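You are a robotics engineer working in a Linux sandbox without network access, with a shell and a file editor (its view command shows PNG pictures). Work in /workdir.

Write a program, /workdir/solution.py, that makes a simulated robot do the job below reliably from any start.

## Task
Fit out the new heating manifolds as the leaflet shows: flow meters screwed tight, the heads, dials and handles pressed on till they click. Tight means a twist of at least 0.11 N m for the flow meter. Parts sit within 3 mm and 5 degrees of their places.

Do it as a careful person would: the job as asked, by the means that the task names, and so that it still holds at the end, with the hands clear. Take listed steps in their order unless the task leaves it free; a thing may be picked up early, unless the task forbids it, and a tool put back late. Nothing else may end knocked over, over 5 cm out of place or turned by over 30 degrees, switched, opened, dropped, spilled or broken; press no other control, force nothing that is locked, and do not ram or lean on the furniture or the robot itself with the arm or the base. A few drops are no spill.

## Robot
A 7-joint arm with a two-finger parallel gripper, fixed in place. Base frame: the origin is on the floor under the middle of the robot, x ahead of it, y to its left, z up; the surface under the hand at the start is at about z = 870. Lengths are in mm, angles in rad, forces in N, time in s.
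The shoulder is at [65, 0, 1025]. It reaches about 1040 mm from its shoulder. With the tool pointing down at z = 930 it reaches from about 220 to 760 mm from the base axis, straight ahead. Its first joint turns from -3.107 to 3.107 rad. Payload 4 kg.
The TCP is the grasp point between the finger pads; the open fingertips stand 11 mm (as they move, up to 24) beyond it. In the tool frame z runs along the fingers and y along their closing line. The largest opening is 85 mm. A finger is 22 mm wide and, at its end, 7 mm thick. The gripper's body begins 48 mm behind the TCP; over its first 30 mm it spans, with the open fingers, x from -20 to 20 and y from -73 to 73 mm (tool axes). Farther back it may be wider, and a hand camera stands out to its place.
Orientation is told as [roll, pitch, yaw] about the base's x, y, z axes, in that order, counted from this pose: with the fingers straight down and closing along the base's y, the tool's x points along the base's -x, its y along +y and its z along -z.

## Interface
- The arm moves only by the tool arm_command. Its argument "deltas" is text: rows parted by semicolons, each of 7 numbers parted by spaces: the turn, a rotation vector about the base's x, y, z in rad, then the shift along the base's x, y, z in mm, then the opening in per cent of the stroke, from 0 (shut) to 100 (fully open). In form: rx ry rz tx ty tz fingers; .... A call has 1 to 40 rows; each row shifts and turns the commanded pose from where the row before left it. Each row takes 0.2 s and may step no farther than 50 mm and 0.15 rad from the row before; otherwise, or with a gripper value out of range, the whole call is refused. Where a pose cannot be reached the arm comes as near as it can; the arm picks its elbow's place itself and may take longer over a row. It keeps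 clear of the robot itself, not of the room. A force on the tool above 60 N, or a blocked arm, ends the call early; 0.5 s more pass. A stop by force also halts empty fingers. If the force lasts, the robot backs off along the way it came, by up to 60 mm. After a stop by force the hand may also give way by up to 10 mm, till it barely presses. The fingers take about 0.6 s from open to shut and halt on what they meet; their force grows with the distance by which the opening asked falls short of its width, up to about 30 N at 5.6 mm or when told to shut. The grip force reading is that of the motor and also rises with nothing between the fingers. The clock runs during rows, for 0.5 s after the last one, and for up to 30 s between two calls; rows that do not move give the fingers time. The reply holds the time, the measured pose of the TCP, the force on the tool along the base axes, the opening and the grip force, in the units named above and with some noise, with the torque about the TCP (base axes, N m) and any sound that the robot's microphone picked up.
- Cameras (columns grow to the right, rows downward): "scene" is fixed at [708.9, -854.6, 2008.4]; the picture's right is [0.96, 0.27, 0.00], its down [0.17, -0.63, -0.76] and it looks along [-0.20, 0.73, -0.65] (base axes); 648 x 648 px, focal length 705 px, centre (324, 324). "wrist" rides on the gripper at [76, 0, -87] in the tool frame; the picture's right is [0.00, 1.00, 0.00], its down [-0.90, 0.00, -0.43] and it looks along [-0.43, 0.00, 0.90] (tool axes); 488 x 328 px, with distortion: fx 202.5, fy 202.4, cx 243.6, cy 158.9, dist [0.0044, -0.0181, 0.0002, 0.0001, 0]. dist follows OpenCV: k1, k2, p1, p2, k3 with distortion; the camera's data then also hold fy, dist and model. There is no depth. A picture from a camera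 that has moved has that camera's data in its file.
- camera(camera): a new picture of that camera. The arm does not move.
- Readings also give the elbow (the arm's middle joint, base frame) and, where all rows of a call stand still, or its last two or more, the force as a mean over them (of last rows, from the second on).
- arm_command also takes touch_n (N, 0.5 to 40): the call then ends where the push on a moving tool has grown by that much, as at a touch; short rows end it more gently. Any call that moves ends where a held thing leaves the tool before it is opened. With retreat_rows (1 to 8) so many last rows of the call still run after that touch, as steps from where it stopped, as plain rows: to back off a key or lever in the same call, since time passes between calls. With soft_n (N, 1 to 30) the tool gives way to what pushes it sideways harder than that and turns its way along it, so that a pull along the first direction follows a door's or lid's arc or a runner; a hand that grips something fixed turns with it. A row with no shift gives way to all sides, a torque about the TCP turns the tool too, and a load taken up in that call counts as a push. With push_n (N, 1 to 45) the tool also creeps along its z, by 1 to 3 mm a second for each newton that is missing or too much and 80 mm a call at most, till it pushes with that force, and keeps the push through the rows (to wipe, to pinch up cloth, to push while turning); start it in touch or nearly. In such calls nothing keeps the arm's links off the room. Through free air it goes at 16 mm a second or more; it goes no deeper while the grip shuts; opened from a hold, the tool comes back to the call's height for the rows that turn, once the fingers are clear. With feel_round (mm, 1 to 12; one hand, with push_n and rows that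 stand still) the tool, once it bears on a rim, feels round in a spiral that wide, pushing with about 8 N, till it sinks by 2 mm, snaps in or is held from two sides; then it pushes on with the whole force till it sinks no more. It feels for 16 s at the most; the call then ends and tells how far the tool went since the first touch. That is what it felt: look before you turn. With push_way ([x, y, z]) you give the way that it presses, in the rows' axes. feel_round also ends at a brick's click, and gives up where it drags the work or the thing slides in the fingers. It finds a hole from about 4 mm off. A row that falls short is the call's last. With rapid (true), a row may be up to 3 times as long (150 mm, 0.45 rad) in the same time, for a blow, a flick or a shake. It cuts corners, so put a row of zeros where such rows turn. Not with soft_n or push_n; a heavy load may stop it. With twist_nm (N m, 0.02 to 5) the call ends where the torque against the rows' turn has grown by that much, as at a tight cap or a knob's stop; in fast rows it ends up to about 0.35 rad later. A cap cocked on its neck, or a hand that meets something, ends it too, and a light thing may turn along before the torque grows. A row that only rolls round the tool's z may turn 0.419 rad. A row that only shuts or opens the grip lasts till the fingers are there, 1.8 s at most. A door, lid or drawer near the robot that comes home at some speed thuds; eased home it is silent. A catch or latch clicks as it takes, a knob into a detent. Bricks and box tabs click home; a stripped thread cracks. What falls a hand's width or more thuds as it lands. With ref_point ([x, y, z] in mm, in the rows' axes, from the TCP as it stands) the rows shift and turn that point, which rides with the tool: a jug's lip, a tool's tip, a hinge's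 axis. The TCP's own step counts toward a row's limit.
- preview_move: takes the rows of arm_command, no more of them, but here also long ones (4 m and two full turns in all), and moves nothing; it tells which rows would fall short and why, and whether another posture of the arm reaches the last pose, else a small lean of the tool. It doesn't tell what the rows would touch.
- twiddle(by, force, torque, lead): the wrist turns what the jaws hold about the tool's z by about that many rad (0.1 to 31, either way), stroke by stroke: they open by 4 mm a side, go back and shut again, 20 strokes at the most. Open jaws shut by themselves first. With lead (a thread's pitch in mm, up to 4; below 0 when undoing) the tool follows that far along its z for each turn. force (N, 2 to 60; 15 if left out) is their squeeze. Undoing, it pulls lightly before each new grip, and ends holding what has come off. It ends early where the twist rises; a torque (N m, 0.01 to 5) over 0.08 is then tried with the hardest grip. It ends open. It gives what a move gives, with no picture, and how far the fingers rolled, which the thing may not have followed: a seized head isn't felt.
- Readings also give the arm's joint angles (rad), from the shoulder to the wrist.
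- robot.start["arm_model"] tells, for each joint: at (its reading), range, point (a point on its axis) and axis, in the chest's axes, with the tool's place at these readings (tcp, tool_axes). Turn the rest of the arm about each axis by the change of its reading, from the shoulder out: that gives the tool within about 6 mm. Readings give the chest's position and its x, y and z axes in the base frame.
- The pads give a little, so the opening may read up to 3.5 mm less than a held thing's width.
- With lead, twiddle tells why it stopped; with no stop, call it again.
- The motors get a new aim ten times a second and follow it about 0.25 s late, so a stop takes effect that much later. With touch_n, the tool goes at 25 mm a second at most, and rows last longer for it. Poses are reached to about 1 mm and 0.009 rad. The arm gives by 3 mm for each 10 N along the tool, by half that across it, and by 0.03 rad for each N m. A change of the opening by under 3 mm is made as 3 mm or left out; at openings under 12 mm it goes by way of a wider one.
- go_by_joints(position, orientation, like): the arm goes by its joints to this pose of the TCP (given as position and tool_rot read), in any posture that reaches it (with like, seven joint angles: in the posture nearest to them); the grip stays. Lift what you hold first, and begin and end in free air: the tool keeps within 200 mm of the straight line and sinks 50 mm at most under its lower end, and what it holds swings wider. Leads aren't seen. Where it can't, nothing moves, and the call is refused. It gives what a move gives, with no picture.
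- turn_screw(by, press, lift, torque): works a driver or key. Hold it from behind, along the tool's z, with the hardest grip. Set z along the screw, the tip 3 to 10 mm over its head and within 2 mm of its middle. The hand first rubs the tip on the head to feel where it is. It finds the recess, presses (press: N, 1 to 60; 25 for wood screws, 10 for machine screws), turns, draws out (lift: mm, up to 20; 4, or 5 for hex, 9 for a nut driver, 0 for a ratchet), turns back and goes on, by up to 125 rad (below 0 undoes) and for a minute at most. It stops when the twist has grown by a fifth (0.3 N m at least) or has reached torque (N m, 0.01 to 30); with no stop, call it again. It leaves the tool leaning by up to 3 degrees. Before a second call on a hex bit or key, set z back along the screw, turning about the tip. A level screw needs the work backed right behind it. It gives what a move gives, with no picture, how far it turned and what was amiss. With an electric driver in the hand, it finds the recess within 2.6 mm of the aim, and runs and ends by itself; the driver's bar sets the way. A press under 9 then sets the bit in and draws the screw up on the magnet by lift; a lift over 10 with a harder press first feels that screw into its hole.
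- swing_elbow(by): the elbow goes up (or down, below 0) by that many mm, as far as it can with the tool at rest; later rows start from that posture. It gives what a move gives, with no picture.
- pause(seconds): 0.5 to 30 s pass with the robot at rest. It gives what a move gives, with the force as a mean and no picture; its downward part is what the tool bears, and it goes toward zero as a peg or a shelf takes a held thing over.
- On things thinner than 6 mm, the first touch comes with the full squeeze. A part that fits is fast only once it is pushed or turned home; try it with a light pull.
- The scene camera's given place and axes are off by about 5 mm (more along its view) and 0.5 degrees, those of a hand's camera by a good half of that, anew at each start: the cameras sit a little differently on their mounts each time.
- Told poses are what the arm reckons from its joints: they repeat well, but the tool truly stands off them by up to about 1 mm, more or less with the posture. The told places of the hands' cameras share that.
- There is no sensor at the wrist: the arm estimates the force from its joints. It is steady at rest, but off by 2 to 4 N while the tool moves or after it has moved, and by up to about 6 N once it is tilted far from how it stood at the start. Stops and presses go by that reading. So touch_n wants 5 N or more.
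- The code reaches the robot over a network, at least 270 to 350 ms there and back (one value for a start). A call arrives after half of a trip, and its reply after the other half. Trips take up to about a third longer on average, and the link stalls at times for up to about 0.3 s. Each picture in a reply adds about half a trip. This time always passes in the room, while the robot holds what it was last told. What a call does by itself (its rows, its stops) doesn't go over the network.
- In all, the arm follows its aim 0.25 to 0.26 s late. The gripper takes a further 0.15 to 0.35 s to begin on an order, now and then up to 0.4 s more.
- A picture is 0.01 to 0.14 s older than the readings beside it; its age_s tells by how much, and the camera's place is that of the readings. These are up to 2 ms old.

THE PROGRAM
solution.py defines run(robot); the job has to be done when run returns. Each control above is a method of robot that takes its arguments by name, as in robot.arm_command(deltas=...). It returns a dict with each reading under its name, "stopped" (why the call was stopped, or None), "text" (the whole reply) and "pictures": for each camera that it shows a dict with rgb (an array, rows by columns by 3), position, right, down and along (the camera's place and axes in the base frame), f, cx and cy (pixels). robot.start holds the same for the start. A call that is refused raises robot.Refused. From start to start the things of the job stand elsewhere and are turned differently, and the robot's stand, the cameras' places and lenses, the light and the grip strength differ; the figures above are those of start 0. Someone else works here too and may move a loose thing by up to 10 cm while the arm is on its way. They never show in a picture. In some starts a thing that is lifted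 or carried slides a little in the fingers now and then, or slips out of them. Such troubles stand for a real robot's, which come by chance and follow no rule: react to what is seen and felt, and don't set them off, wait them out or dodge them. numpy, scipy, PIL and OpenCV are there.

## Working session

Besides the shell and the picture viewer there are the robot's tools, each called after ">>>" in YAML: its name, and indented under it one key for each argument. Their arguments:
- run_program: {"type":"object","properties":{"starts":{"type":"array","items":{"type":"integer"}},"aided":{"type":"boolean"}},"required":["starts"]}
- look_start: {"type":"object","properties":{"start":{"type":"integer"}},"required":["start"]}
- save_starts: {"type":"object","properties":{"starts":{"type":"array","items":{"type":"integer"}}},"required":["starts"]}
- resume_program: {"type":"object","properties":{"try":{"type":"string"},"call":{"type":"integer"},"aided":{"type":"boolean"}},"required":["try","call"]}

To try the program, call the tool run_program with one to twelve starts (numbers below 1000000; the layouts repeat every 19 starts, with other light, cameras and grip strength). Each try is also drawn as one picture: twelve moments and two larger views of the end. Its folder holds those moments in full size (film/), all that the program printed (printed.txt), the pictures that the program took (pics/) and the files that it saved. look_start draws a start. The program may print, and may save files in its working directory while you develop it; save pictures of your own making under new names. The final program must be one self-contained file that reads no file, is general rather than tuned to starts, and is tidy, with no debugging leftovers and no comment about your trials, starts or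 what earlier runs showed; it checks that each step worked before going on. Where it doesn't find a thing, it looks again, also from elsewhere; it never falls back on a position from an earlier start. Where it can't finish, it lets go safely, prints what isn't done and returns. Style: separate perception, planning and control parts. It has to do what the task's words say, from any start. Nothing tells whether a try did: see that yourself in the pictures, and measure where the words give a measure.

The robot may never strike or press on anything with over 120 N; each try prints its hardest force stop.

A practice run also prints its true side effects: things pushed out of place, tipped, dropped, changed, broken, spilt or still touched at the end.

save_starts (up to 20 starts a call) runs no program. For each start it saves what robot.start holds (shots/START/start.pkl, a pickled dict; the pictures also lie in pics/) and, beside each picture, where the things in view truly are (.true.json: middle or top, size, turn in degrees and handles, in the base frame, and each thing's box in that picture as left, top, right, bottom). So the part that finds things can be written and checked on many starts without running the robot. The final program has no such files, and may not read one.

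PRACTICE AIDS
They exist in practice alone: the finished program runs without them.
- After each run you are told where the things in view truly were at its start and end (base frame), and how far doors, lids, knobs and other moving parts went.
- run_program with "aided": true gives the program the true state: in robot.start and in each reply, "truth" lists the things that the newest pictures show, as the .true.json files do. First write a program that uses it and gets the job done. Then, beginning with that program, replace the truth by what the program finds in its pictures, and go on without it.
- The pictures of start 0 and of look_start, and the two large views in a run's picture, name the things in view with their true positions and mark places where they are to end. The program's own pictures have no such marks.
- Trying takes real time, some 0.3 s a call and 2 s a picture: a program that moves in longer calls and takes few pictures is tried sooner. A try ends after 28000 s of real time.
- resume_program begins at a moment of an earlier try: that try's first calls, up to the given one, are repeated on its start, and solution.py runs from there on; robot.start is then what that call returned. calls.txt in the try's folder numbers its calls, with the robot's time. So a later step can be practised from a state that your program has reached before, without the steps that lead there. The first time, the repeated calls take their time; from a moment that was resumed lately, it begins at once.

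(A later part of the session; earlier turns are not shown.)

```bash
cd /workdir/dev && cat src/h_grasp.py
```

```text
# =============================================================================
# Planning: grips, and where to take a part with each
# =============================================================================

@dataclass(frozen=True, eq=False)
class Grip:
    """The tool's pose in a part's frame."""
    tool: np.ndarray
    width: float
    cost: float = 0.0
    fitting: bool = False

    @property
    def slant(self):
        """The angle between the fingers and the way in which the part goes on."""
        return angle_between(self.tool[:3, 2], -Z)

    def cargo(self, kind):
        """Points on the hand and on what it holds, in the tool frame."""
        return np.vstack([hand_points(int(self.width), True)[0], apply(inverse(self.tool), kind.hull)])


def pads_at(spot, approach, across, width, depth, aside=0.0):
    """The tool's pose with a spot between the pads, `depth` behind the fingertips."""
    axes = frame(approach, np.cross(across, approach))
    return pose(spot, axes) @ pose((-aside, 0, depth - fingertip(width)))


def waist_grips(kind, waist, across):
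    first = waist is kind.waists[0]
    line = np.outer(np.arange(waist.low + 0.5, waist.high), Z)
    face = (line + np.outer((-0.4, 0, 0.4), np.cross(across, Z) * waist.flat)[:, None]).reshape(-1, 3)
    if first:
        yield Grip(pads_at(Z * kind.tips, -Z, across, waist.width, 0), waist.width, 0, True)
    middles = line.mean(0) + np.outer((0,) if len(line) < 25 else (-9, 0, 9), Z)
    depths = (2.5, 4, 5.5, 8) if waist.flat else (3, 6.5, 10.5, 16)
    for middle, slant, depth, aside in itertools.product(
            middles, np.radians(np.arange(0, 181, 15)), depths, (-7, -4, 0, 4, 7)):
        approach = rotation_by(np.abs(across) * slant) @ -Z
        tool = pads_at(middle, approach, across, waist.width, depth, aside)
        x, _, z = apply(inverse(tool), face).T
        z = fingertip(waist.width) - z
        inset = np.minimum.reduce([PAD_WIDTH / 2 - np.abs(x), z, PAD_LENGTH - z])
        held = np.sum(ramp(inset, 0, 2) if waist.flat else ramp(inset, 1, 5)) / 3
        if held > 4:
            lever = norm(face[inset > 0].mean(0) - kind.pivot)
            fitting = first and slant <= kind.slant and kind is not METER
            yield Grip(tool, waist.width, waist.cost + 12 / held + lever / 40, fitting)


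def end_grips(kind, across):
    """Grips from end to end. A meter is taken level as it lies, and askew to get into a narrow place."""
    length = kind.hull[:, 2].max()
    swings = (0,) if kind.round else np.radians(np.arange(-60, 61, 15))
    slope, skews, depths, asides = 0, (0,), (0.5, 3, 5.5, 10), (-6, 0, 6)
    if kind is METER:
        slope, skews = np.radians(90 - kind.lying), np.arange(-5, 6) * 0.09
        depths, asides = (2.5, 5, 9), np.arange(-4, 5) * 2.0
    for swing, skew, depth, aside in itertools.product(swings, skews, depths, asides):
        offset, askew = abs(aside) + max(abs(skew) * length / 2 - 5, 0), np.hypot(skew, slope)
        if offset < 10.5:
            width, level = round(length * np.cos(askew) + 12 * askew), rotation_by(X * slope)
            tool = pads_at(Z * length / 2, level @ rotation_by(Z * swing) @ -Y,
                           level @ rotation_by(Y * skew) @ across, width, depth, aside)
            yield Grip(tool, width, 1.0 + 10 / (depth + 3) + offset / 8 + 4 * abs(skew))


@lru_cache(maxsize=None)
def grips_for(kind):
    """Ways to hold a part, apart from turning it about its own axis."""
    def fits(grip):
        points, berths = hand_points(int(grip.width + 2))
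        return np.all(clearance(kind.solids, apply(grip.tool, points), 8.0) > berths)

    grips = []
    for side in (1, -1):
        grips += end_grips(kind, side * Z)
        for waist in kind.waists:
            grips += waist_grips(kind, waist, side * np.array(waist.across, float))
    return [grip for grip in grips if fits(grip)]


@dataclass(eq=False)
class Landing:
    """Where a held part is to go. `manner` is 'fit', 'hole' or 'flat'."""
    pose: np.ndarray
    manner: str
    cost: float
    path: np.ndarray = None
    posture: np.ndarray = None


@dataclass(eq=False)
class Pick:
    """How a part is taken. The path runs from free air, by way of a pose close by, to the grip."""
    grip: Grip
    opening: int
    path: np.ndarray
    way_out: np.ndarray
    posture: np.ndarray
    landing: Landing
    cost: float


@dataclass(eq=False)
class Shove:
    """How a part is pushed along with the shut fingertips. The path ends behind it."""
    path: np.ndarray
    posture: np.ndarray
    shift: np.ndarray
    cost: float


def gap_cost(gap):
    """The risk of passing this close to something."""
    return np.where(gap > 0.3, 6 * np.exp(-gap / 2.2), np.inf)


class Planner:
    """Chooses how to take a part, and where to put it so that it comes nearer to being fitted."""

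    TRANSFER = 3.0      # the cost of one more pick
    LYING = 9.5         # the cost of the picks that follow once a part is left on its side
    STANDOFF = 45.0
    LIMB = 62.0         # how near to anything the middle line of the arm may come
    RUN_UP = 4.0        # how far behind a part the fingertips come down to push it
    RELEASE = 9         # how much wider than a part the fingers open to let it go

    def __init__(self, kinematics, site, router):
        self.kinematics, self.site, self.router = kinematics, site, router

    @staticmethod
    def gaps(solids, tools, opening, coarse=False):
        points, berths = hand_points(int(min(opening, STROKE)), coarse)
        return (clearance(solids, apply(tools, points), 16.0) - berths).min(-1)

    def hazards(self, part):
        """What the hand must keep clear of. Floors are left a little low: fingertips may skim them."""
        return [solid.moved(pose(-3.5 * Z)) if solid.half[0] > 80 and solid.half[2] < 40 else solid
                for solid in self.site.obstacles([part])]

    def wrist_clear(self, tools):
        wrists = apply(tools, -Z * self.kinematics.hand)
        return clearance(self.site.furniture(), wrists, 80.0) > self.LIMB

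    def tip_heights(self, tools, widths):
        """How far the lowest corner of the fingertips stands over the floor under it."""
        corners = np.array([(x, y, 0) for x in (-11, 11) for y in (-1, 1)], float)
        widths = np.broadcast_to(widths, len(tools))[:, None, None]
        corners = corners * (X + Y * (widths / 2 + 5)) + Z * fingertip(widths)
        corners = corners @ np.swapaxes(tools[:, :3, :3], 1, 2) + tools[:, None, :3, 3]
        return (corners[..., 2] - self.site.floor(corners)).min(-1)

    def free_spots(self, part):
        """A few bare places on the bench, far from everything and easy to reach, with their costs."""
        spots = self.site.bare
        room = clearance(self.site.obstacles([part])[1:], spots + Z * 15, 110.0)
        radius = norm((spots - self.kinematics.shoulder)[:, :2])
        cost = (110 - room) / 40 + np.abs(radius - 520) / 150 + norm(spots - part.middle) / 900
        chosen = []
        for i in np.argsort(cost):
            if room[i] > 48 and all(norm(spots[i] - spots[j]) > 70 for j in chosen):
                chosen.append(i)
        return spots[chosen[:6]], cost[chosen[:6]]

    def rests(self, part, seat, attitude=None):
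        """Poses in which the part could be left, as (poses, manners, costs).

        A part that is held awkwardly may at a pinch be put down in its present attitude.
        Leaving it as it has lain before gains nothing.
        """
        kind, spins = part.kind, turn(Z, circle(24))
        options = [] if seat is None else [((seat.pose @ spins)[::1 if kind.round else 12], 'fit', 0.0)]
        others = self.site.part_solids([part])
        for stand, play in self.site.holes(kind):
            crowding = 60 - clearance(others, apply(stand, kind.pivot))
            if crowding < 29:
                options.append((stand @ spins, 'hole', self.TRANSFER + crowding / 15 + 0.5 * (play < 2)))
        for spot, cost in zip(*self.free_spots(part)):
            shaky = 0 if not kind.shoulder else 45 / kind.shank
            options.append((self.site.rest(kind, spot, circle(24), 0), 'flat',
                            self.TRANSFER + 0.4 * cost + shaky))
            lying = self.site.rest(kind, spot, circle(12), np.radians(kind.lying))
            options.append((np.concatenate([lying, lying @ turn(Z, np.pi)]), 'flat',
                            self.LYING + 0.4 * cost))
            if attitude is not None:
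                level = pose(rotation=attitude[:3, :3]) @ pose(-kind.pivot)
                lift = Z * -apply(level, kind.hull)[:, 2].min()
                options.append((pose(spot + lift) @ spins @ level, 'flat', self.LYING + 4.5 + cost))
        poses = np.concatenate([poses for poses, _, _ in options])
        manners = np.concatenate([[manner] * len(poses) for poses, manner, _ in options])
        costs = np.concatenate([[cost] * len(poses) for poses, _, cost in options])
        onward = self.next_strain(kind, poses)
        for old in part.history + [part.pose]:
            onward += 3 * ((norm(apply(poses - old, kind.pivot)) < 40) & (poses[:, :3, 2] @ old[:3, 2] > 0.9))
        return poses, manners, costs + np.where(manners == 'fit', 0, onward)

    def next_strain(self, kind, poses):
        """How awkward it will be to take the part on from each of these rests."""
        slants = np.where(poses[:, 2, 2] > 0.9, 0, np.pi / 4)
        tools = [poses @ turn(Z, spin) @ turn(X, slants) @ pads_at(kind.pivot, -Z, side, 30, 8)
                 for spin in (0, np.pi) for side in (X, -X)]
        tools = np.array(tools)
        ease = self.kinematics.ease(tools)
        ease[tools[..., 2, 2] > -0.4] = np.inf
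        ease += gap_cost(self.gaps(self.site.furniture()[1:], tools, 50, True))
        return np.minimum(ease.min(0), 20)

    def landing(self, part, grip, rests, limit=np.inf):
        """The best place to take a part to in this grip, or None."""
        poses, manners, costs = rests
        tools = poses @ grip.tool
        lean = angle_between(tools[:, :3, 2], -Z)
        costs = costs + 2.5 * np.maximum(lean - 0.7, 0) + 0.3 * lean + 0.4 * (tools[:, 2, 0] < -0.3)
        usable = (costs < limit) & (lean < 1.45) & (np.abs(tools[:, 2, 1]) < 0.2) & self.wrist_clear(tools)
        usable &= ((manners != 'fit') | grip.fitting) & (self.tip_heights(tools, grip.width) > 1.2)
        if not usable.any():
            return None
        poses, manners, tools, costs = poses[usable], manners[usable], tools[usable], costs[usable]
        costs = costs + self.kinematics.ease(tools)
        solids, best = self.hazards(part), None
        order = np.argsort(costs)[:np.sum(costs < limit)]
        for batch in np.array_split(order, len(order) // 16 + 1):
            batch = batch[costs[batch] < limit]
            batch = batch[self.gaps(solids, tools[batch], grip.width + self.RELEASE, True) > 0]
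            gaps = self.gaps(solids, tools[batch], grip.width + self.RELEASE)
            for cost, i in sorted(zip(costs[batch] + gap_cost(gaps), batch)):
                if cost < limit:
                    near = shifted(tools[i], Z * (self.STANDOFF - 10))
                    path = np.array([self.router.aloft(near, grip.cargo(part.kind)), near, tools[i]])
                    joints = self.run_in(path, solids, grip.width + self.RELEASE)
                    if joints is not None:
                        best, limit = Landing(poses[i], manners[i], cost, path, joints), cost
        return best

    def run_in(self, path, solids, opening):
        """The posture in which to begin a path, or None if the path can't be run."""
        steps = np.concatenate([np.linspace(path[0], path[1], 4), np.linspace(path[1], path[2], 3)[1:]])
        joints = self.kinematics.follow(steps)
        if joints is None or self.gaps(solids, steps[:-1], opening, True).min() < 0.3:
            return None
        if clearance(solids + [MAST], self.kinematics.limbs(joints), 80.0).min() < self.LIMB:
            return None
        if clearance(self.kinematics.body, apply(steps, hand_points(85, True)[0])).min() < 15:
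            return None
        return joints[0]

    def way_in(self, part, tool, opening, solids):
        """The direction from which the open hand comes best, and the gap on that way."""
        ways = np.array([-tool[:3, 2], Z])
        tools = shifted(tool, ways[:, None] * np.array([7, 15, 25, 36, self.STANDOFF])[:, None])
        gaps = self.gaps(solids, tools, opening).min(1)
        gaps[self.gaps(part.solids, tools, opening).min(1) < 1] = 0
        choice = np.argmax(np.minimum(gaps, 6) + (0.5, 0))
        return ways[choice], gaps[choice]

    def way_out(self, part, tool, width, solids):
        """The direction in which the held part comes free best, and how deep it rubs on that way."""
        if self.site.standing(part):
            return Z, 0.0
        ways = np.vstack([Z, unit(Z + heading(circle(8)) * 0.5), unit(Z + heading(circle(8)) * 1.3)])
        moves = ways[:, None] * np.array([4, 9, 15, 23, 33, self.STANDOFF])[:, None]
        rubs = np.maximum(self.rubs(part, moves, solids).max(1),
                          1 - self.gaps(solids, shifted(tool, moves), width, True).min(1))
        choice = np.argmin(rubs + 2.5 * (1 - ways[:, 2]))
        return ways[choice], rubs[choice]

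    @staticmethod
    def rubs(part, moves, solids):
        """How deep a part would rub on these solids after each of these moves."""
        skin = apply(part.pose, part.kind.skin)
        touching = np.minimum(clearance(solids, skin, 5.0), 1.5)
        return np.maximum(touching - clearance(solids, skin + moves[..., None, :], 5.0), 0).max(-1)

    def pick(self, part, seat):
        """The best way to take a part on toward its seat (or, with none, out of the way), or None."""
        kind, grips = part.kind, grips_for(part.kind)
        rests = self.rests(part, seat)
        solids = self.hazards(part)
        spins = part.pose @ turn(Z, circle(36 if kind.round else 2))
        tools = (spins[:, None] @ np.array([grip.tool for grip in grips])).reshape(-1, 4, 4)
        numbers = np.tile(np.arange(len(grips)), len(spins))
        lean = angle_between(tools[:, :3, 2], -Z)
        usable = (lean < 1.2) & (np.abs(tools[:, 2, 1]) < 0.5) & self.wrist_clear(tools)
        widths = np.array([grip.width for grip in grips])[numbers]
        usable[usable] = self.tip_heights(tools[usable], widths[usable]) > 1.2
        tools, numbers, lean = tools[usable], numbers[usable], lean[usable]
        costs = np.array([grip.cost for grip in grips])[numbers] + self.kinematics.ease(tools)
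        costs += 2.5 * np.maximum(lean - 0.7, 0) + 0.3 * lean + 2 * np.abs(tools[:, 2, 1])
        costs += 0.4 * (tools[:, 2, 0] < -0.3)
        for tool in part.tried:
            costs += 2 * (norm(turn_between(tool, tools)) < 0.3) * (norm((tools - tool)[:, :3, 3]) < 15)
        bounds = costs + np.array([self.least_onward(grip) for grip in grips])[numbers]

        best, limit, landings = None, 32.0, {}
        order = np.argsort(bounds)[:np.sum(bounds < limit)]
        for batch in np.array_split(order, len(order) // 60 + 1):
            options = self.clear_grips(batch[bounds[batch] < limit], tools, numbers, grips, solids)
            for risk, i, opening in sorted(options, key=lambda option: option[0] + bounds[option[1]]):
                if bounds[i] + risk >= limit - 0.1:
                    break
                grip = grips[numbers[i]]
                if grip not in landings:
                    landings[grip] = self.landing(part, grip, rests, limit - grip.cost)
                if landings[grip] is None or costs[i] + risk + landings[grip].cost >= limit - 0.1:
                    continue
                way_in, gap = self.way_in(part, tools[i], opening, solids)
                way_out, rub = self.way_out(part, tools[i], grip.width, solids)
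                cost = costs[i] + risk + landings[grip].cost + 0.5 * gap_cost(gap) + 0.4 * rub + 0.15 * rub ** 2
                if cost < limit:
                    near = shifted(tools[i], way_in * self.STANDOFF)
                    path = np.array([self.router.aloft(near, hand_points(opening, True)[0]), near, tools[i]])
                    joints = self.run_in(path, solids, opening)
                    if joints is not None:
                        best = Pick(grip, opening, path, way_out, joints, landings[grip], cost)
                        limit = cost
        return best

    def least_onward(self, grip):
        """A lower bound on the cost of what follows a pick in this grip."""
        if grip.fitting:
            return 0.3 * grip.slant
        standing = self.TRANSFER + 2.5 * max(grip.slant - 0.7, 0) + 0.3 * grip.slant
        return standing if grip.slant < 1.45 else self.LYING

    def clear_grips(self, batch, tools, numbers, grips, solids):
        """Those of a batch of tool poses that touch nothing, as (risk, index, opening)."""
        options = []
        widths = np.array([grips[number].width for number in numbers[batch]])
        for width in set(widths):
            group = batch[widths == width]
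            group = group[self.gaps(solids, tools[group], width, True) > 0]
            shut = self.gaps(solids, tools[group], width)
            group, shut = group[shut > 0.3], shut[shut > 0.3]
            for play, risk in ((16, 0.0), (9, 0.5), (5, 1.8)):
                opening = int(min(width + play, STROKE))
                risks = risk + gap_cost(np.minimum(shut, self.gaps(solids, tools[group], opening)))
                options += [(r, i, opening) for r, i in zip(risks, group) if np.isfinite(r)]
                better = risks > risk + 0.6
                group, shut = group[better], shut[better]
        return options

    def shove(self, part, limit):
        """The best way to push a part to where a pick costs less than the limit, or None."""
        site, solids, start = self.site, self.hazards(part), part.pose
        moves = heading(yaw_of(site.manifold) + circle(24))[:, None] * np.arange(20, 81, 10)[:, None]
        ends = part.middle + moves
        rubs = np.maximum.accumulate(self.rubs(part, moves, solids), 1)
        now, then = (apply(inverse(site.bench), points)[..., 0] for points in (part.middle, ends))
        safe = (rubs < 5) & (then > min(now - 3, 100)) & (site.floor(ends) == site.floor(part.middle))
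        costs = rubs + norm(moves) / 25 - clearance(solids[1:], ends + Z * 15, 70.0) / 8
        shoves, tried = [], []
        for shift in moves[safe][np.argsort(costs[safe])]:
            if len(shoves) < 5 and len(tried) < 20 and all(norm(shift - other) > 19 for other in tried):
                tried.append(shift)
                shoves += filter(None, [self.fingertips_behind(part, shift, solids)])
        best = None
        for shove in shoves:
            part.pose = shifted(start, shove.shift)
            pick = self.pick(part, None)
            part.pose = start
            cost = (pick.cost if pick else 40) + norm(shove.shift) / 25 + shove.cost / 3
            if cost < limit:
                best, limit = shove, cost
        return best

    def fingertips_behind(self, part, shift, solids):
        """How the shut fingertips can be set behind a part and moved by this shift, or None."""
        way, floor = unit(shift), self.site.floor(part.middle)
        leans = np.vstack([-Z] + [unit(heading(yaw_of(self.site.bench) + circle(4)) * slope - Z)
                                  for slope in (0.3, 0.7)])
        tools = (pose(part.middle, frame(leans, way))[:, None] @ turn(Z, circle(4))).reshape(-1, 4, 4)
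        tools = tools @ pose(-Z * fingertip(0))
        points, berths = hand_points(0)
        tips = points[(berths == 0) & (points[:, 2] > 0)][::3]
        tools = shifted(tools, Z * (floor - apply(tools, tips)[..., 2].min(1))[:, None])
        heights = np.arange(2.5, apply(part.pose, part.kind.hull)[:, 2].max() - floor - 4, 4)
        tools = shifted(tools[np.isfinite(self.kinematics.ease(tools)), None], np.outer(heights, Z))
        tools = shifted(tools.reshape(-1, 1, 4, 4), np.outer(np.arange(0, -66, -3), way))
        gaps = clearance(part.solids, apply(tools, tips), 5.0).min(-1)
        first = np.argmax(gaps > self.RUN_UP - 1, 1)
        tools, bites = tools[np.arange(len(first)), first], -gaps.min(1)
        tools, bites = tools[bites > 2], bites[bites > 2]
        sweeps = shifted(tools[:, None], np.linspace(0 * way, shift + self.RUN_UP * way, 5))
        costs = self.kinematics.ease(tools) + 3 * angle_between(tools[:, :3, 2], -Z) + 8 / bites
        costs += (apply(tools, tips)[..., 2].min(1) - floor) / 8
        costs += gap_cost(self.gaps(solids, sweeps, 0, True).min(1))
        for i in np.argsort(costs)[:min(np.isfinite(costs).sum(), 8)]:
            near = shifted(tools[i], -tools[i, :3, 2] * self.STANDOFF)
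            path = np.array([self.router.aloft(near, hand_points(0, True)[0]), near, tools[i]])
            if self.gaps(solids, sweeps[i], 0).min() > 1.5:
                joints = self.run_in(path, solids + part.solids, 0)
                if joints is not None:
                    return Shove(path, joints, shift, costs[i])
        return None

    def adjusted(self, part, pick, change):
        """The last two poses of a pick's path once the part is known better, or (None, None)."""
        tool = change @ pick.path[2]
        tool = shifted(tool, Z * max(1.2 - self.tip_heights(tool[None], pick.grip.width)[0], 0))
        if self.gaps(self.hazards(part), tool, pick.opening) < -0.7:
            return None, None
        return shifted(tool, (pick.path[1] - pick.path[2])[:3, 3]), tool

    def still_lands(self, part, grip, before, landing):
        """Whether a landing planned for one grip will do for another."""
        tool = landing.pose @ grip.tool
        return grip is before or (
            norm(turn_between(before.tool, grip.tool)) < 0.2
            and self.gaps(self.hazards(part), tool, grip.width + self.RELEASE) > 0
            and self.tip_heights(tool[None], grip.width)[0] > 0.5
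            and np.isfinite(self.kinematics.ease(tool)))

    def way_off(self, part, tool, opening):
        """The shift that draws the open fingers clear of a part."""
        way = self.way_in(part, tool, int(opening), self.hazards(part))[0]
        return way * self.STANDOFF
```

```bash
cd /workdir/dev && cat src/k_skills.py
```

```text
# =============================================================================
# Control: looking round, taking, setting down and fastening
# =============================================================================

class Lookout:
    """Moves the hand's camera about and keeps the site up to date."""

    # Target in the manifolds' frame, distance, the camera's side, and the picture's upward way.
    MANIFOLD_VIEWS = [((0, -170, 60), 190, Z, -Y), ((0, -110, 60), 200, Z + 0.6 * X, Y),
                      ((0, 20, 50), 190, Z, X), ((0, 210, 20), 210, Z + 0.5 * X, -Y),
                      ((0, 230, 20), 220, Z, Y)]
    SEAT_VIEWS = [((0, y, 90), 190, Z + 0.7 * side * X, -side * X)
                  for y, side in ((30, -1), (-150, -1), (-150, 1), (30, 1))]

    def __init__(self, pilot, site):
        self.pilot, self.arm, self.site = pilot, pilot.arm, site
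        self.sweeps = 0

    def views_of(self, frame_pose, outlooks):
        axes = frame_pose[:3, :3]
        views = [self.pilot.view(apply(frame_pose, target), distance, axes @ side, axes @ upward)
                 for target, distance, side, upward in outlooks]
        return [view for view in views if view]

    def find_manifolds(self):
        """Finds the manifolds from afar and makes sure of them from above. Returns that picture."""
        site, shoulder = self.site, self.pilot.kinematics.shoulder
        for _ in range(2):
            for _, guess in spot_manifold([self.arm.look_from_afar()]):
                if guess[:3, 0] @ (guess[:3, 3] - shoulder) > 0:
                    site.place(guess)
                    views = self.views_of(guess, [((0, -100, 40), 300, Z, X)])
                    if views and self.settle(views, manifold_landmarks(), guess, 60)[0] > 7:
                        return views
        raise Trouble('the manifolds were not found')

    @staticmethod
    def settle(views, landmarks, guess, span):
        yaws = yaw_of(guess) + np.arange(-8, 9) * 0.025
        return search_layers(views, landmarks, guess[:2, 3], span, yaws, 2)[0]

    def measure_fixtures(self):
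        """Finds the manifolds and the block, and how the camera sits. Returns the pictures."""
        site, views = self.site, self.find_manifolds()
        site.place(self.settle(views, manifold_landmarks(), site.manifold, 60)[1])
        for aside in (0, 25, -25):
            views += self.views_of(site.manifold @ pose((aside, aside, 0)), self.MANIFOLD_VIEWS)
            manifold = self.settle(views, manifold_landmarks(), site.manifold, 20)[1]
            block = self.settle(views, block_landmarks(), manifold @ pose((0, 165, 0)), 110)[1]
            places, correction, counts = calibrate(views, [manifold, block], [MANIFOLD_RINGS, BLOCK_RINGS])
            if min(counts) >= 8:
                site.place(places[0])
                site.block, self.arm.correction = places[1], correction
                return views
        raise Trouble('the manifolds and the block could not be measured')

    def set_up(self):
        """Measures the manifolds, the block and the bench, and finds the parts."""
        site, views = self.site, self.measure_fixtures()
        for view in views:
            view.layers.clear()
        views += self.sweep()
        site.bench = find_bench(views, site.manifold)
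        site.knobs, site.clutter = find_knobs(views, site.bench), find_clutter(views, site)
        review(views, site)
        site.bare = find_bare(views, site)
        for kind in STOCK:
            if kind in site.missing():
                self.search(kind)

    def sweep(self):
        """Pictures along the bench, in turn over its front and its back; anew from other places."""
        self.sweeps += 1
        ends = 550 + 50 * (self.sweeps // 2 % 3)
        return self.views_of(self.site.bench, [
            (((40, 280)[(i + self.sweeps) % 2], y, 0), 280, Z, Y * np.sign(y))
            for i, y in enumerate(np.linspace(ends, -ends, 10))])

    def search(self, kind):
        """Looks for a missing part into the nooks of the manifolds, and then all along the bench."""
        aside = Z + 0.25 * heading(2.4 * self.sweeps)
        nooks = [((0, y, 30), 210, aside, X) for y in (-240, -140, -40, 70)]
        review(self.views_of(self.site.manifold, nooks), self.site)
        if kind in self.site.missing():
            review(self.sweep(), self.site)

    def look_round(self, point, kind):
        """Looks for a part that has gone astray near a point, from one side after another."""
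        spot, views = point * (1, 1, 0) + Z * (self.site.floor(point) + 20), []
        for distance, lean in ((220, 0 * X), (260, 0.4 * Y), (260, -0.4 * Y), (300, -0.3 * X)):
            view = self.pilot.view(spot, distance, Z + self.site.manifold[:3, :3] @ lean)
            if view:
                views.append(view)
                review(views, self.site)
            if kind not in self.site.missing():
                return

    def inspect(self, part):
        """Looks closely at a part, from two sides if it is not as it seemed. Returns the pictures."""
        known, side, views = replace(part), Z, []
        for _ in range(2):
            view = self.pilot.view(known.middle, 165, side, blockers=self.site.scenery([part]))
            if view is None:
                break
            views.append(view)
            review(views, self.site, part)
            if part in self.site.parts and part.near(known) and not part.setbacks:
                break
            side = Z + 0.6 * unit(np.cross(Z, view.eye - known.middle + X))
        return views

    def check_seats(self, seats, views):
        """Gives up the seats on which the pictures show no part."""
        for seat in seats:
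            covered = any(other.base is seat and other.part for other in self.site.seats)
            if seat.part and not covered and not seated(seat, views, self.site):
                self.site.vacate(seat)

    def check_all_seats(self):
        self.check_seats(self.site.seats, self.views_of(self.site.manifold, self.SEAT_VIEWS))


class Hand:
    """Takes parts, sets them down and fastens them."""

    TOUCH = 7.0
    TIGHT = 0.25        # N m
    PITCH = 1.5

    def __init__(self, pilot, planner, site):
        self.pilot, self.arm, self.planner, self.site = pilot, pilot.arm, planner, site
        self.part = self.grip = None

    def hold(self, part, grip):
        """Notes what is in the fingers, and how."""
        self.part, self.grip = part, grip
        self.arm.holding = part is not None
        self.pilot.cargo = part and grip.cargo(part.kind)

    @property
    def attitude(self):
        """The pose of the held part."""
        return self.arm.tool @ inverse(self.grip.tool)

    def reach_for(self, part, pick, views):
        """Brings the open fingers round a part. Returns the pose aimed at, and the one to back off to."""
        arm, planned = self.arm, part.pose
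        self.pilot.approach(pick.posture, pick.path, pick.opening)
        view = arm.look()
        seen = track(part, views + [view], self.site)
        if seen is None:
            review([view], self.site)
            raise Trouble(f'the {part.kind.name} is not where it was')
        part.pose = seen
        near, tool = self.planner.adjusted(part, pick, seen @ inverse(planned))
        if tool is None:
            raise Trouble('the way in is not clear')
        arm.glide(near)
        if self.creep(tool, 5, self.TOUCH + 1) > 4:
            arm.glide(near, step=10)
            raise Trouble('the fingers met something')
        if arm.stopped:
            arm.shift(unit((near - tool)[:3, 3]) * 1.5)
        return seen @ inverse(planned) @ pick.path[2], near

    def take(self, part, pick, views):
        """Picks a part up."""
        arm = self.arm
        part.tried.append(pick.path[2])
        aim, near = self.reach_for(part, pick, views)
        arm.set_opening(0)
        gripped = arm.tool
        if abs(arm.opening - pick.grip.width) < 4:
            offset = apply(inverse(aim), gripped[:3, 3]) * (1, 0, 1)
            self.site.parts.remove(part)
            self.hold(part, replace(pick.grip, tool=pick.grip.tool @ pose(offset)))
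            if self.creep(shifted(gripped, pick.way_out * self.planner.STANDOFF), 5, 18) < 12:
                part.history.append(part.pose)
                return
            self.creep(gripped, 5, 18)
            self.site.parts.append(part)
            self.hold(None, None)
        arm.set_opening(pick.opening)
        arm.glide(near, step=10)
        raise Trouble(f'the {part.kind.name} could not be lifted')

    def shove(self, part, shove):
        """Pushes a part along with the shut fingertips."""
        arm, way = self.arm, unit(shove.shift)
        self.pilot.approach(shove.posture, shove.path, 0)
        if self.creep(shove.path[2], 4, self.TOUCH) < 3:
            left = self.creep(shifted(arm.tool, shove.shift + self.planner.RUN_UP * way), 4, 10)
            part.pose = shifted(part.pose, way * max(norm(shove.shift) - left, 0))
            arm.shift(-3 * way)
        arm.shift((shove.path[1] - shove.path[2])[:3, 3], step=10)

    def creep(self, tool, step, touch):
        """Goes toward a pose until something pushes back. Returns how much of the way is left."""
        self.arm.glide(tool, step=step, touch_n=touch)
        return norm((tool - self.arm.tool)[:3, 3])

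    def check_hold(self):
        """Looks how the part sits in the fingers now. An insert does not stand out against its port."""
        arm, kind = self.arm, self.part.kind
        if abs(arm.opening - self.grip.width) > 4.5:
            raise Trouble(f'the {kind.name} has twisted in the fingers')
        expected = self.attitude
        seen = expected if kind is INSERT else fit_in_hand(kind, expected, arm.look(), self.site)
        if seen is not expected:
            self.hold(self.part, replace(self.grip, tool=inverse(seen) @ arm.tool))

    def carry(self, landing, seat):
        """Brings the held part close by where it is to go, which may change on the way."""
        for _ in range(3):
            self.pilot.approach(landing.posture, landing.path)
            before = self.grip
            self.check_hold()
            if self.planner.still_lands(self.part, self.grip, before, landing):
                return landing
            landing = self.replan(seat)
        raise Trouble(f'the {self.part.kind.name} keeps shifting in the fingers')

    def replan(self, seat):
        rests = self.planner.rests(self.part, seat, self.attitude)
        landing = self.planner.landing(self.part, self.grip, rests, 60.0)
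        if landing is None:
            raise Trouble(f'no place for the {self.part.kind.name}')
        return landing

    def lower(self, tool):
        """Lowers the tool gently to a pose, or a little beyond. Returns how far short it touched."""
        self.arm.glide(shifted(tool, Z * max(self.short_of(tool), 25)))
        for _ in range(3):
            before = self.short_of(tool)
            self.creep(shifted(tool, -Z * 4), 2.5, self.TOUCH)
            if self.short_of(tool) < 17 or before - self.short_of(tool) < 2:
                break
        return self.short_of(tool)

    def ease_off(self):
        """Takes the load off the tool after a push."""
        self.arm.shift(Z * 0.35 * max(self.arm.force[2], 0))

    def short_of(self, tool):
        return self.arm.tool[2, 3] - tool[2, 3]

    def feel_in(self, force, reach=4):
        self.arm.hold(5, push_n=force, push_way=[0, 0, -1], feel_round=reach)

    def let_go(self, place):
        """Opens the fingers and draws them off the part, which is left in this pose."""
        arm, part, width = self.arm, self.part, max(self.grip.width, self.arm.opening)
        part.pose = place
        self.site.parts.append(part)
        self.hold(None, None)
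        if arm.asked == 0:
            arm.set_opening(width + self.planner.RELEASE)
        arm.shift(self.planner.way_off(part, arm.tool, arm.asked), step=10)

    def set_down(self, landing):
        """Leaves the held part on the bench or in the block."""
        tool = landing.pose @ self.grip.tool
        if self.lower(tool) > 6 and landing.manner == 'hole':
            self.feel_in(10, 6)
        self.let_go(shifted(landing.pose, Z * self.short_of(tool)) if self.short_of(tool) > 6 else landing.pose)

    def put_aside(self):
        """Gets rid of the held part in a safe way, however it sits in the fingers."""
        arm = self.arm
        for _ in range(3):
            with suppress(Trouble):
                landing = self.replan(None)
                self.pilot.approach(landing.posture, landing.path)
                self.set_down(landing)
            if not arm.holding:
                return
        self.pilot.rise()
        ways = self.planner.free_spots(self.part)[0] - self.attitude[:3, 3]
        way = min(ways, key=norm, default=-Z * (arm.tool[2, 3] - BENCH_LEVEL))
        self.creep(shifted(arm.tool, way * (1, 1, 0)), 20, 2 * self.TOUCH)
        self.creep(shifted(arm.tool, Z * (way[2] - 40)), 5, self.TOUCH)
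        self.let_go(self.attitude)

    def fit(self, landing):
        """Puts the held part on its seat, lets it go and leaves it fast."""
        part = self.part
        start = {INSERT: self.enter, METER: self.screw_in}.get(part.kind, self.press_on)
        for reach in (4, 8):
            tool = landing.pose @ self.grip.tool
            self.arm.sounds = ''
            if start(tool, reach):
                self.let_go(landing.pose)
                if start == self.press_on and not self.arm.clicked:
                    self.press_home(part)
                return
            self.ease_off()
            self.creep(shifted(self.arm.tool, Z * (35 - self.short_of(tool))), 2.5, 20)
            before = self.grip
            self.check_hold()
            if not self.planner.still_lands(part, self.grip, before, landing):
                break
        raise Miss(f'the {part.kind.name} did not go on')

    def enter(self, tool, reach, force=10):
        """Lowers the part on to its seat, feeling for the way in if need be. Tells if it got in."""
        kind = self.part.kind
        halfway, touch = (kind.proud + kind.rim) / 2, self.lower(tool)
        if touch > halfway:
            self.feel_in(force, reach)
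        return self.short_of(tool) <= max(halfway, touch - 0.7 * (kind.rim - kind.proud))

    def press(self, force):
        self.arm.hold(8, push_n=force, push_way=[0, 0, -1])
        self.ease_off()

    def press_on(self, tool, reach):
        """Presses the part on as hard as the grip bears. Tells if it has at least got in."""
        entered = self.enter(tool, reach, 20)
        if not self.arm.clicked:
            self.press(26)
        return entered or self.arm.clicked

    def press_home(self, part):
        """Presses harder, with the shut fingertips, on a part that has not clicked yet."""
        arm = self.arm
        top = apply(part.pose, Z * (part.kind.hull[:, 2].max() + fingertip(0)))
        tool = pose(top, frame(-Z, arm.tool[:3, 0]))
        arm.glide(shifted(tool, Z * 30))
        arm.set_opening(0)
        self.lower(tool)
        self.press(40)
        arm.shift(Z * 30)
        arm.set_opening(50)
        if not arm.clicked:
            raise Miss(f'the {part.kind.name} did not click')

    def screw_in(self, tool, reach):
        """Screws the meter in till it is tight. One that jams at the start is undone again."""
        arm, seat = self.arm, tool @ inverse(self.grip.tool)
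        if not self.enter(tool, reach):
            return False
        arm.holding = False
        if self.twist(seat, 1, self.TIGHT) > 14 and 'twist' in arm.stopped:
            return True
        self.twist(seat, -1, 2 * self.TIGHT)
        if 'come off' not in arm.stopped:
            self.let_go(seat)
            raise Miss('the flow meter went neither in nor out')
        arm.set_opening(0)
        perch = pose(apply(seat, Z * METER.proud), self.attitude[:3, :3])
        self.hold(self.part, replace(self.grip, tool=inverse(perch) @ arm.tool))
        return False

    def twist(self, seat, way, torque):
        """Turns the meter on a seat in or out till it stops or comes off. Returns the angle turned.

        The fingers creep up the collar, so they are set back on it after every few strokes.
        """
        arm, turned = self.arm, 0.0
        collar = apply(seat, Z * (METER.tips + 1 + fingertip(self.grip.width)))
        for _ in range(6):
            arm.send('twiddle', by=5 * way, force=20, torque=torque, lead=way * self.PITCH)
            turned += abs(arm.reading['fingers rolled'])
            arm.asked = arm.opening
            if 'twist' in arm.stopped or 'come off' in arm.stopped:
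                break
            if arm.opening < self.grip.width + 8:
                arm.set_opening(self.grip.width + 12)
            self.creep(pose(collar, frame(-Z, arm.tool[:3, 0])), 3, 10)
        return turned


# =============================================================================
# The job
# =============================================================================

class Job:
    """Takes the steps of the leaflet in their order, and deals with what goes wrong."""

    TRIES = 18      # picks for one seat
    AWKWARD = 20    # the cost of a pick from which on a part had better be pushed into the open

    def __init__(self, robot):
        self.arm, self.site = Arm(robot), Site()
        kinematics = Kinematics(robot.start)
        router = Router(kinematics, self.site)
        self.planner = Planner(kinematics, self.site, router)
        self.pilot = Pilot(self.arm, router)
        self.lookout = Lookout(self.pilot, self.site)
        self.hand = Hand(self.pilot, self.planner, self.site)

    def advance(self, part, seat):
        """Takes a part one step nearer to its seat or, with none, to a handier place."""
        views = self.lookout.inspect(part)
        if part not in self.site.parts:
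            raise Trouble(f'the {part.kind.name} is not where it was')
        pick = self.planner.pick(part, seat)
        if pick is None or (pick.cost > self.AWKWARD and part.setbacks < 3):
            if not part.setbacks:
                raise Trouble(f'the {part.kind.name} is hard to get at; others go first')
            shove = self.planner.shove(part, pick.cost - 2 if pick else np.inf)
            if shove:
                part.setbacks += 1
                self.hand.shove(part, shove)
                return
        if pick is None:
            raise Trouble(f'no grip on the {part.kind.name}')
        self.hand.take(part, pick, views)
        if seat and pick.grip.fitting:
            seat.visited = True
        landing = self.hand.carry(pick.landing, seat)
        if landing.manner == 'fit':
            self.hand.fit(landing)
            self.site.fill(seat, part)
            self.lookout.check_seats([seat], [self.arm.look()])
        else:
            self.hand.set_down(landing)

    def attempt(self, part, seat):
        try:
            self.advance(part, seat)
        except Trouble:
            part.setbacks += 1
            self.recover(part)

    def recover(self, part):
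        """Frees the hand after a step went wrong, and finds out where the part has got to."""
        if self.arm.holding:
            with suppress(Trouble):
                self.hand.put_aside()
        spot = self.arm.tool[:3, 3] if self.hand.part else part.middle
        self.hand.hold(None, None)
        with suppress(Trouble):
            self.pilot.rise()
            if part.kind in self.site.missing():
                self.arm.set_opening(STROKE)
                self.arm.send('pause', seconds=2)
                self.lookout.look_round(spot, part.kind)

    def hemmed_in(self, part):
        """Whether a part will be hard to get at once the manifolds are partly fitted."""
        distance = PLATE.moved(self.site.manifold).distance(part.middle * (1, 1, 0) + Z * BENCH_LEVEL)
        return part.kind is not INSERT and distance < (45 if part.tilt > 0.3 else 5)

    def make_room(self):
        for _ in range(self.TRIES):
            parts = [part for part in self.site.loose if self.hemmed_in(part) and part.setbacks < 6]
            if parts:
                self.attempt(min(parts, key=lambda part: part.setbacks), None)

    def fill(self, seat):
        searches = 0
        for _ in range(self.TRIES):
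            parts = [part for part in self.site.loose if part.kind is seat.kind]
            if not seat.vacant or (not parts and searches == 3):
                return
            if parts:
                part = min(parts, key=lambda part: part.setbacks / 2 + 2 * (part.tilt > 0.3) - part.merit)
                self.attempt(part, seat)
            else:
                searches += 1
                self.lookout.search(seat.kind)

    def work(self):
        self.lookout.set_up()
        self.make_room()
        for _ in range(2):
            for seat in self.site.seats:
                self.fill(seat)
            self.lookout.check_all_seats()
            if not self.undone():
                return

    def undone(self):
        seats = self.site.seats or seats_on(np.eye(4))
        return [seat.kind.name for seat in seats if seat.part is None]

    def stand_back(self):
        """Leaves the hand empty, open and well clear of the work."""
        if self.arm.holding:
            with suppress(Trouble):
                self.hand.put_aside()
        self.hand.hold(None, None)
        if self.site.bench is not None:
            with suppress(Trouble):
                self.pilot.rise()
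                self.arm.shift(Z * 40, touch_n=15)
                self.arm.set_opening(STROKE)


def run(robot):
    job = Job(robot)
    try:
        job.work()
    except Trouble as trouble:
        print(f'Stopped: {trouble}.')
    finally:
        job.stand_back()
        undone = job.undone()
        print('Not fitted: ' + ', '.join(undone) + '.' if undone else 'All parts are fitted.')
```

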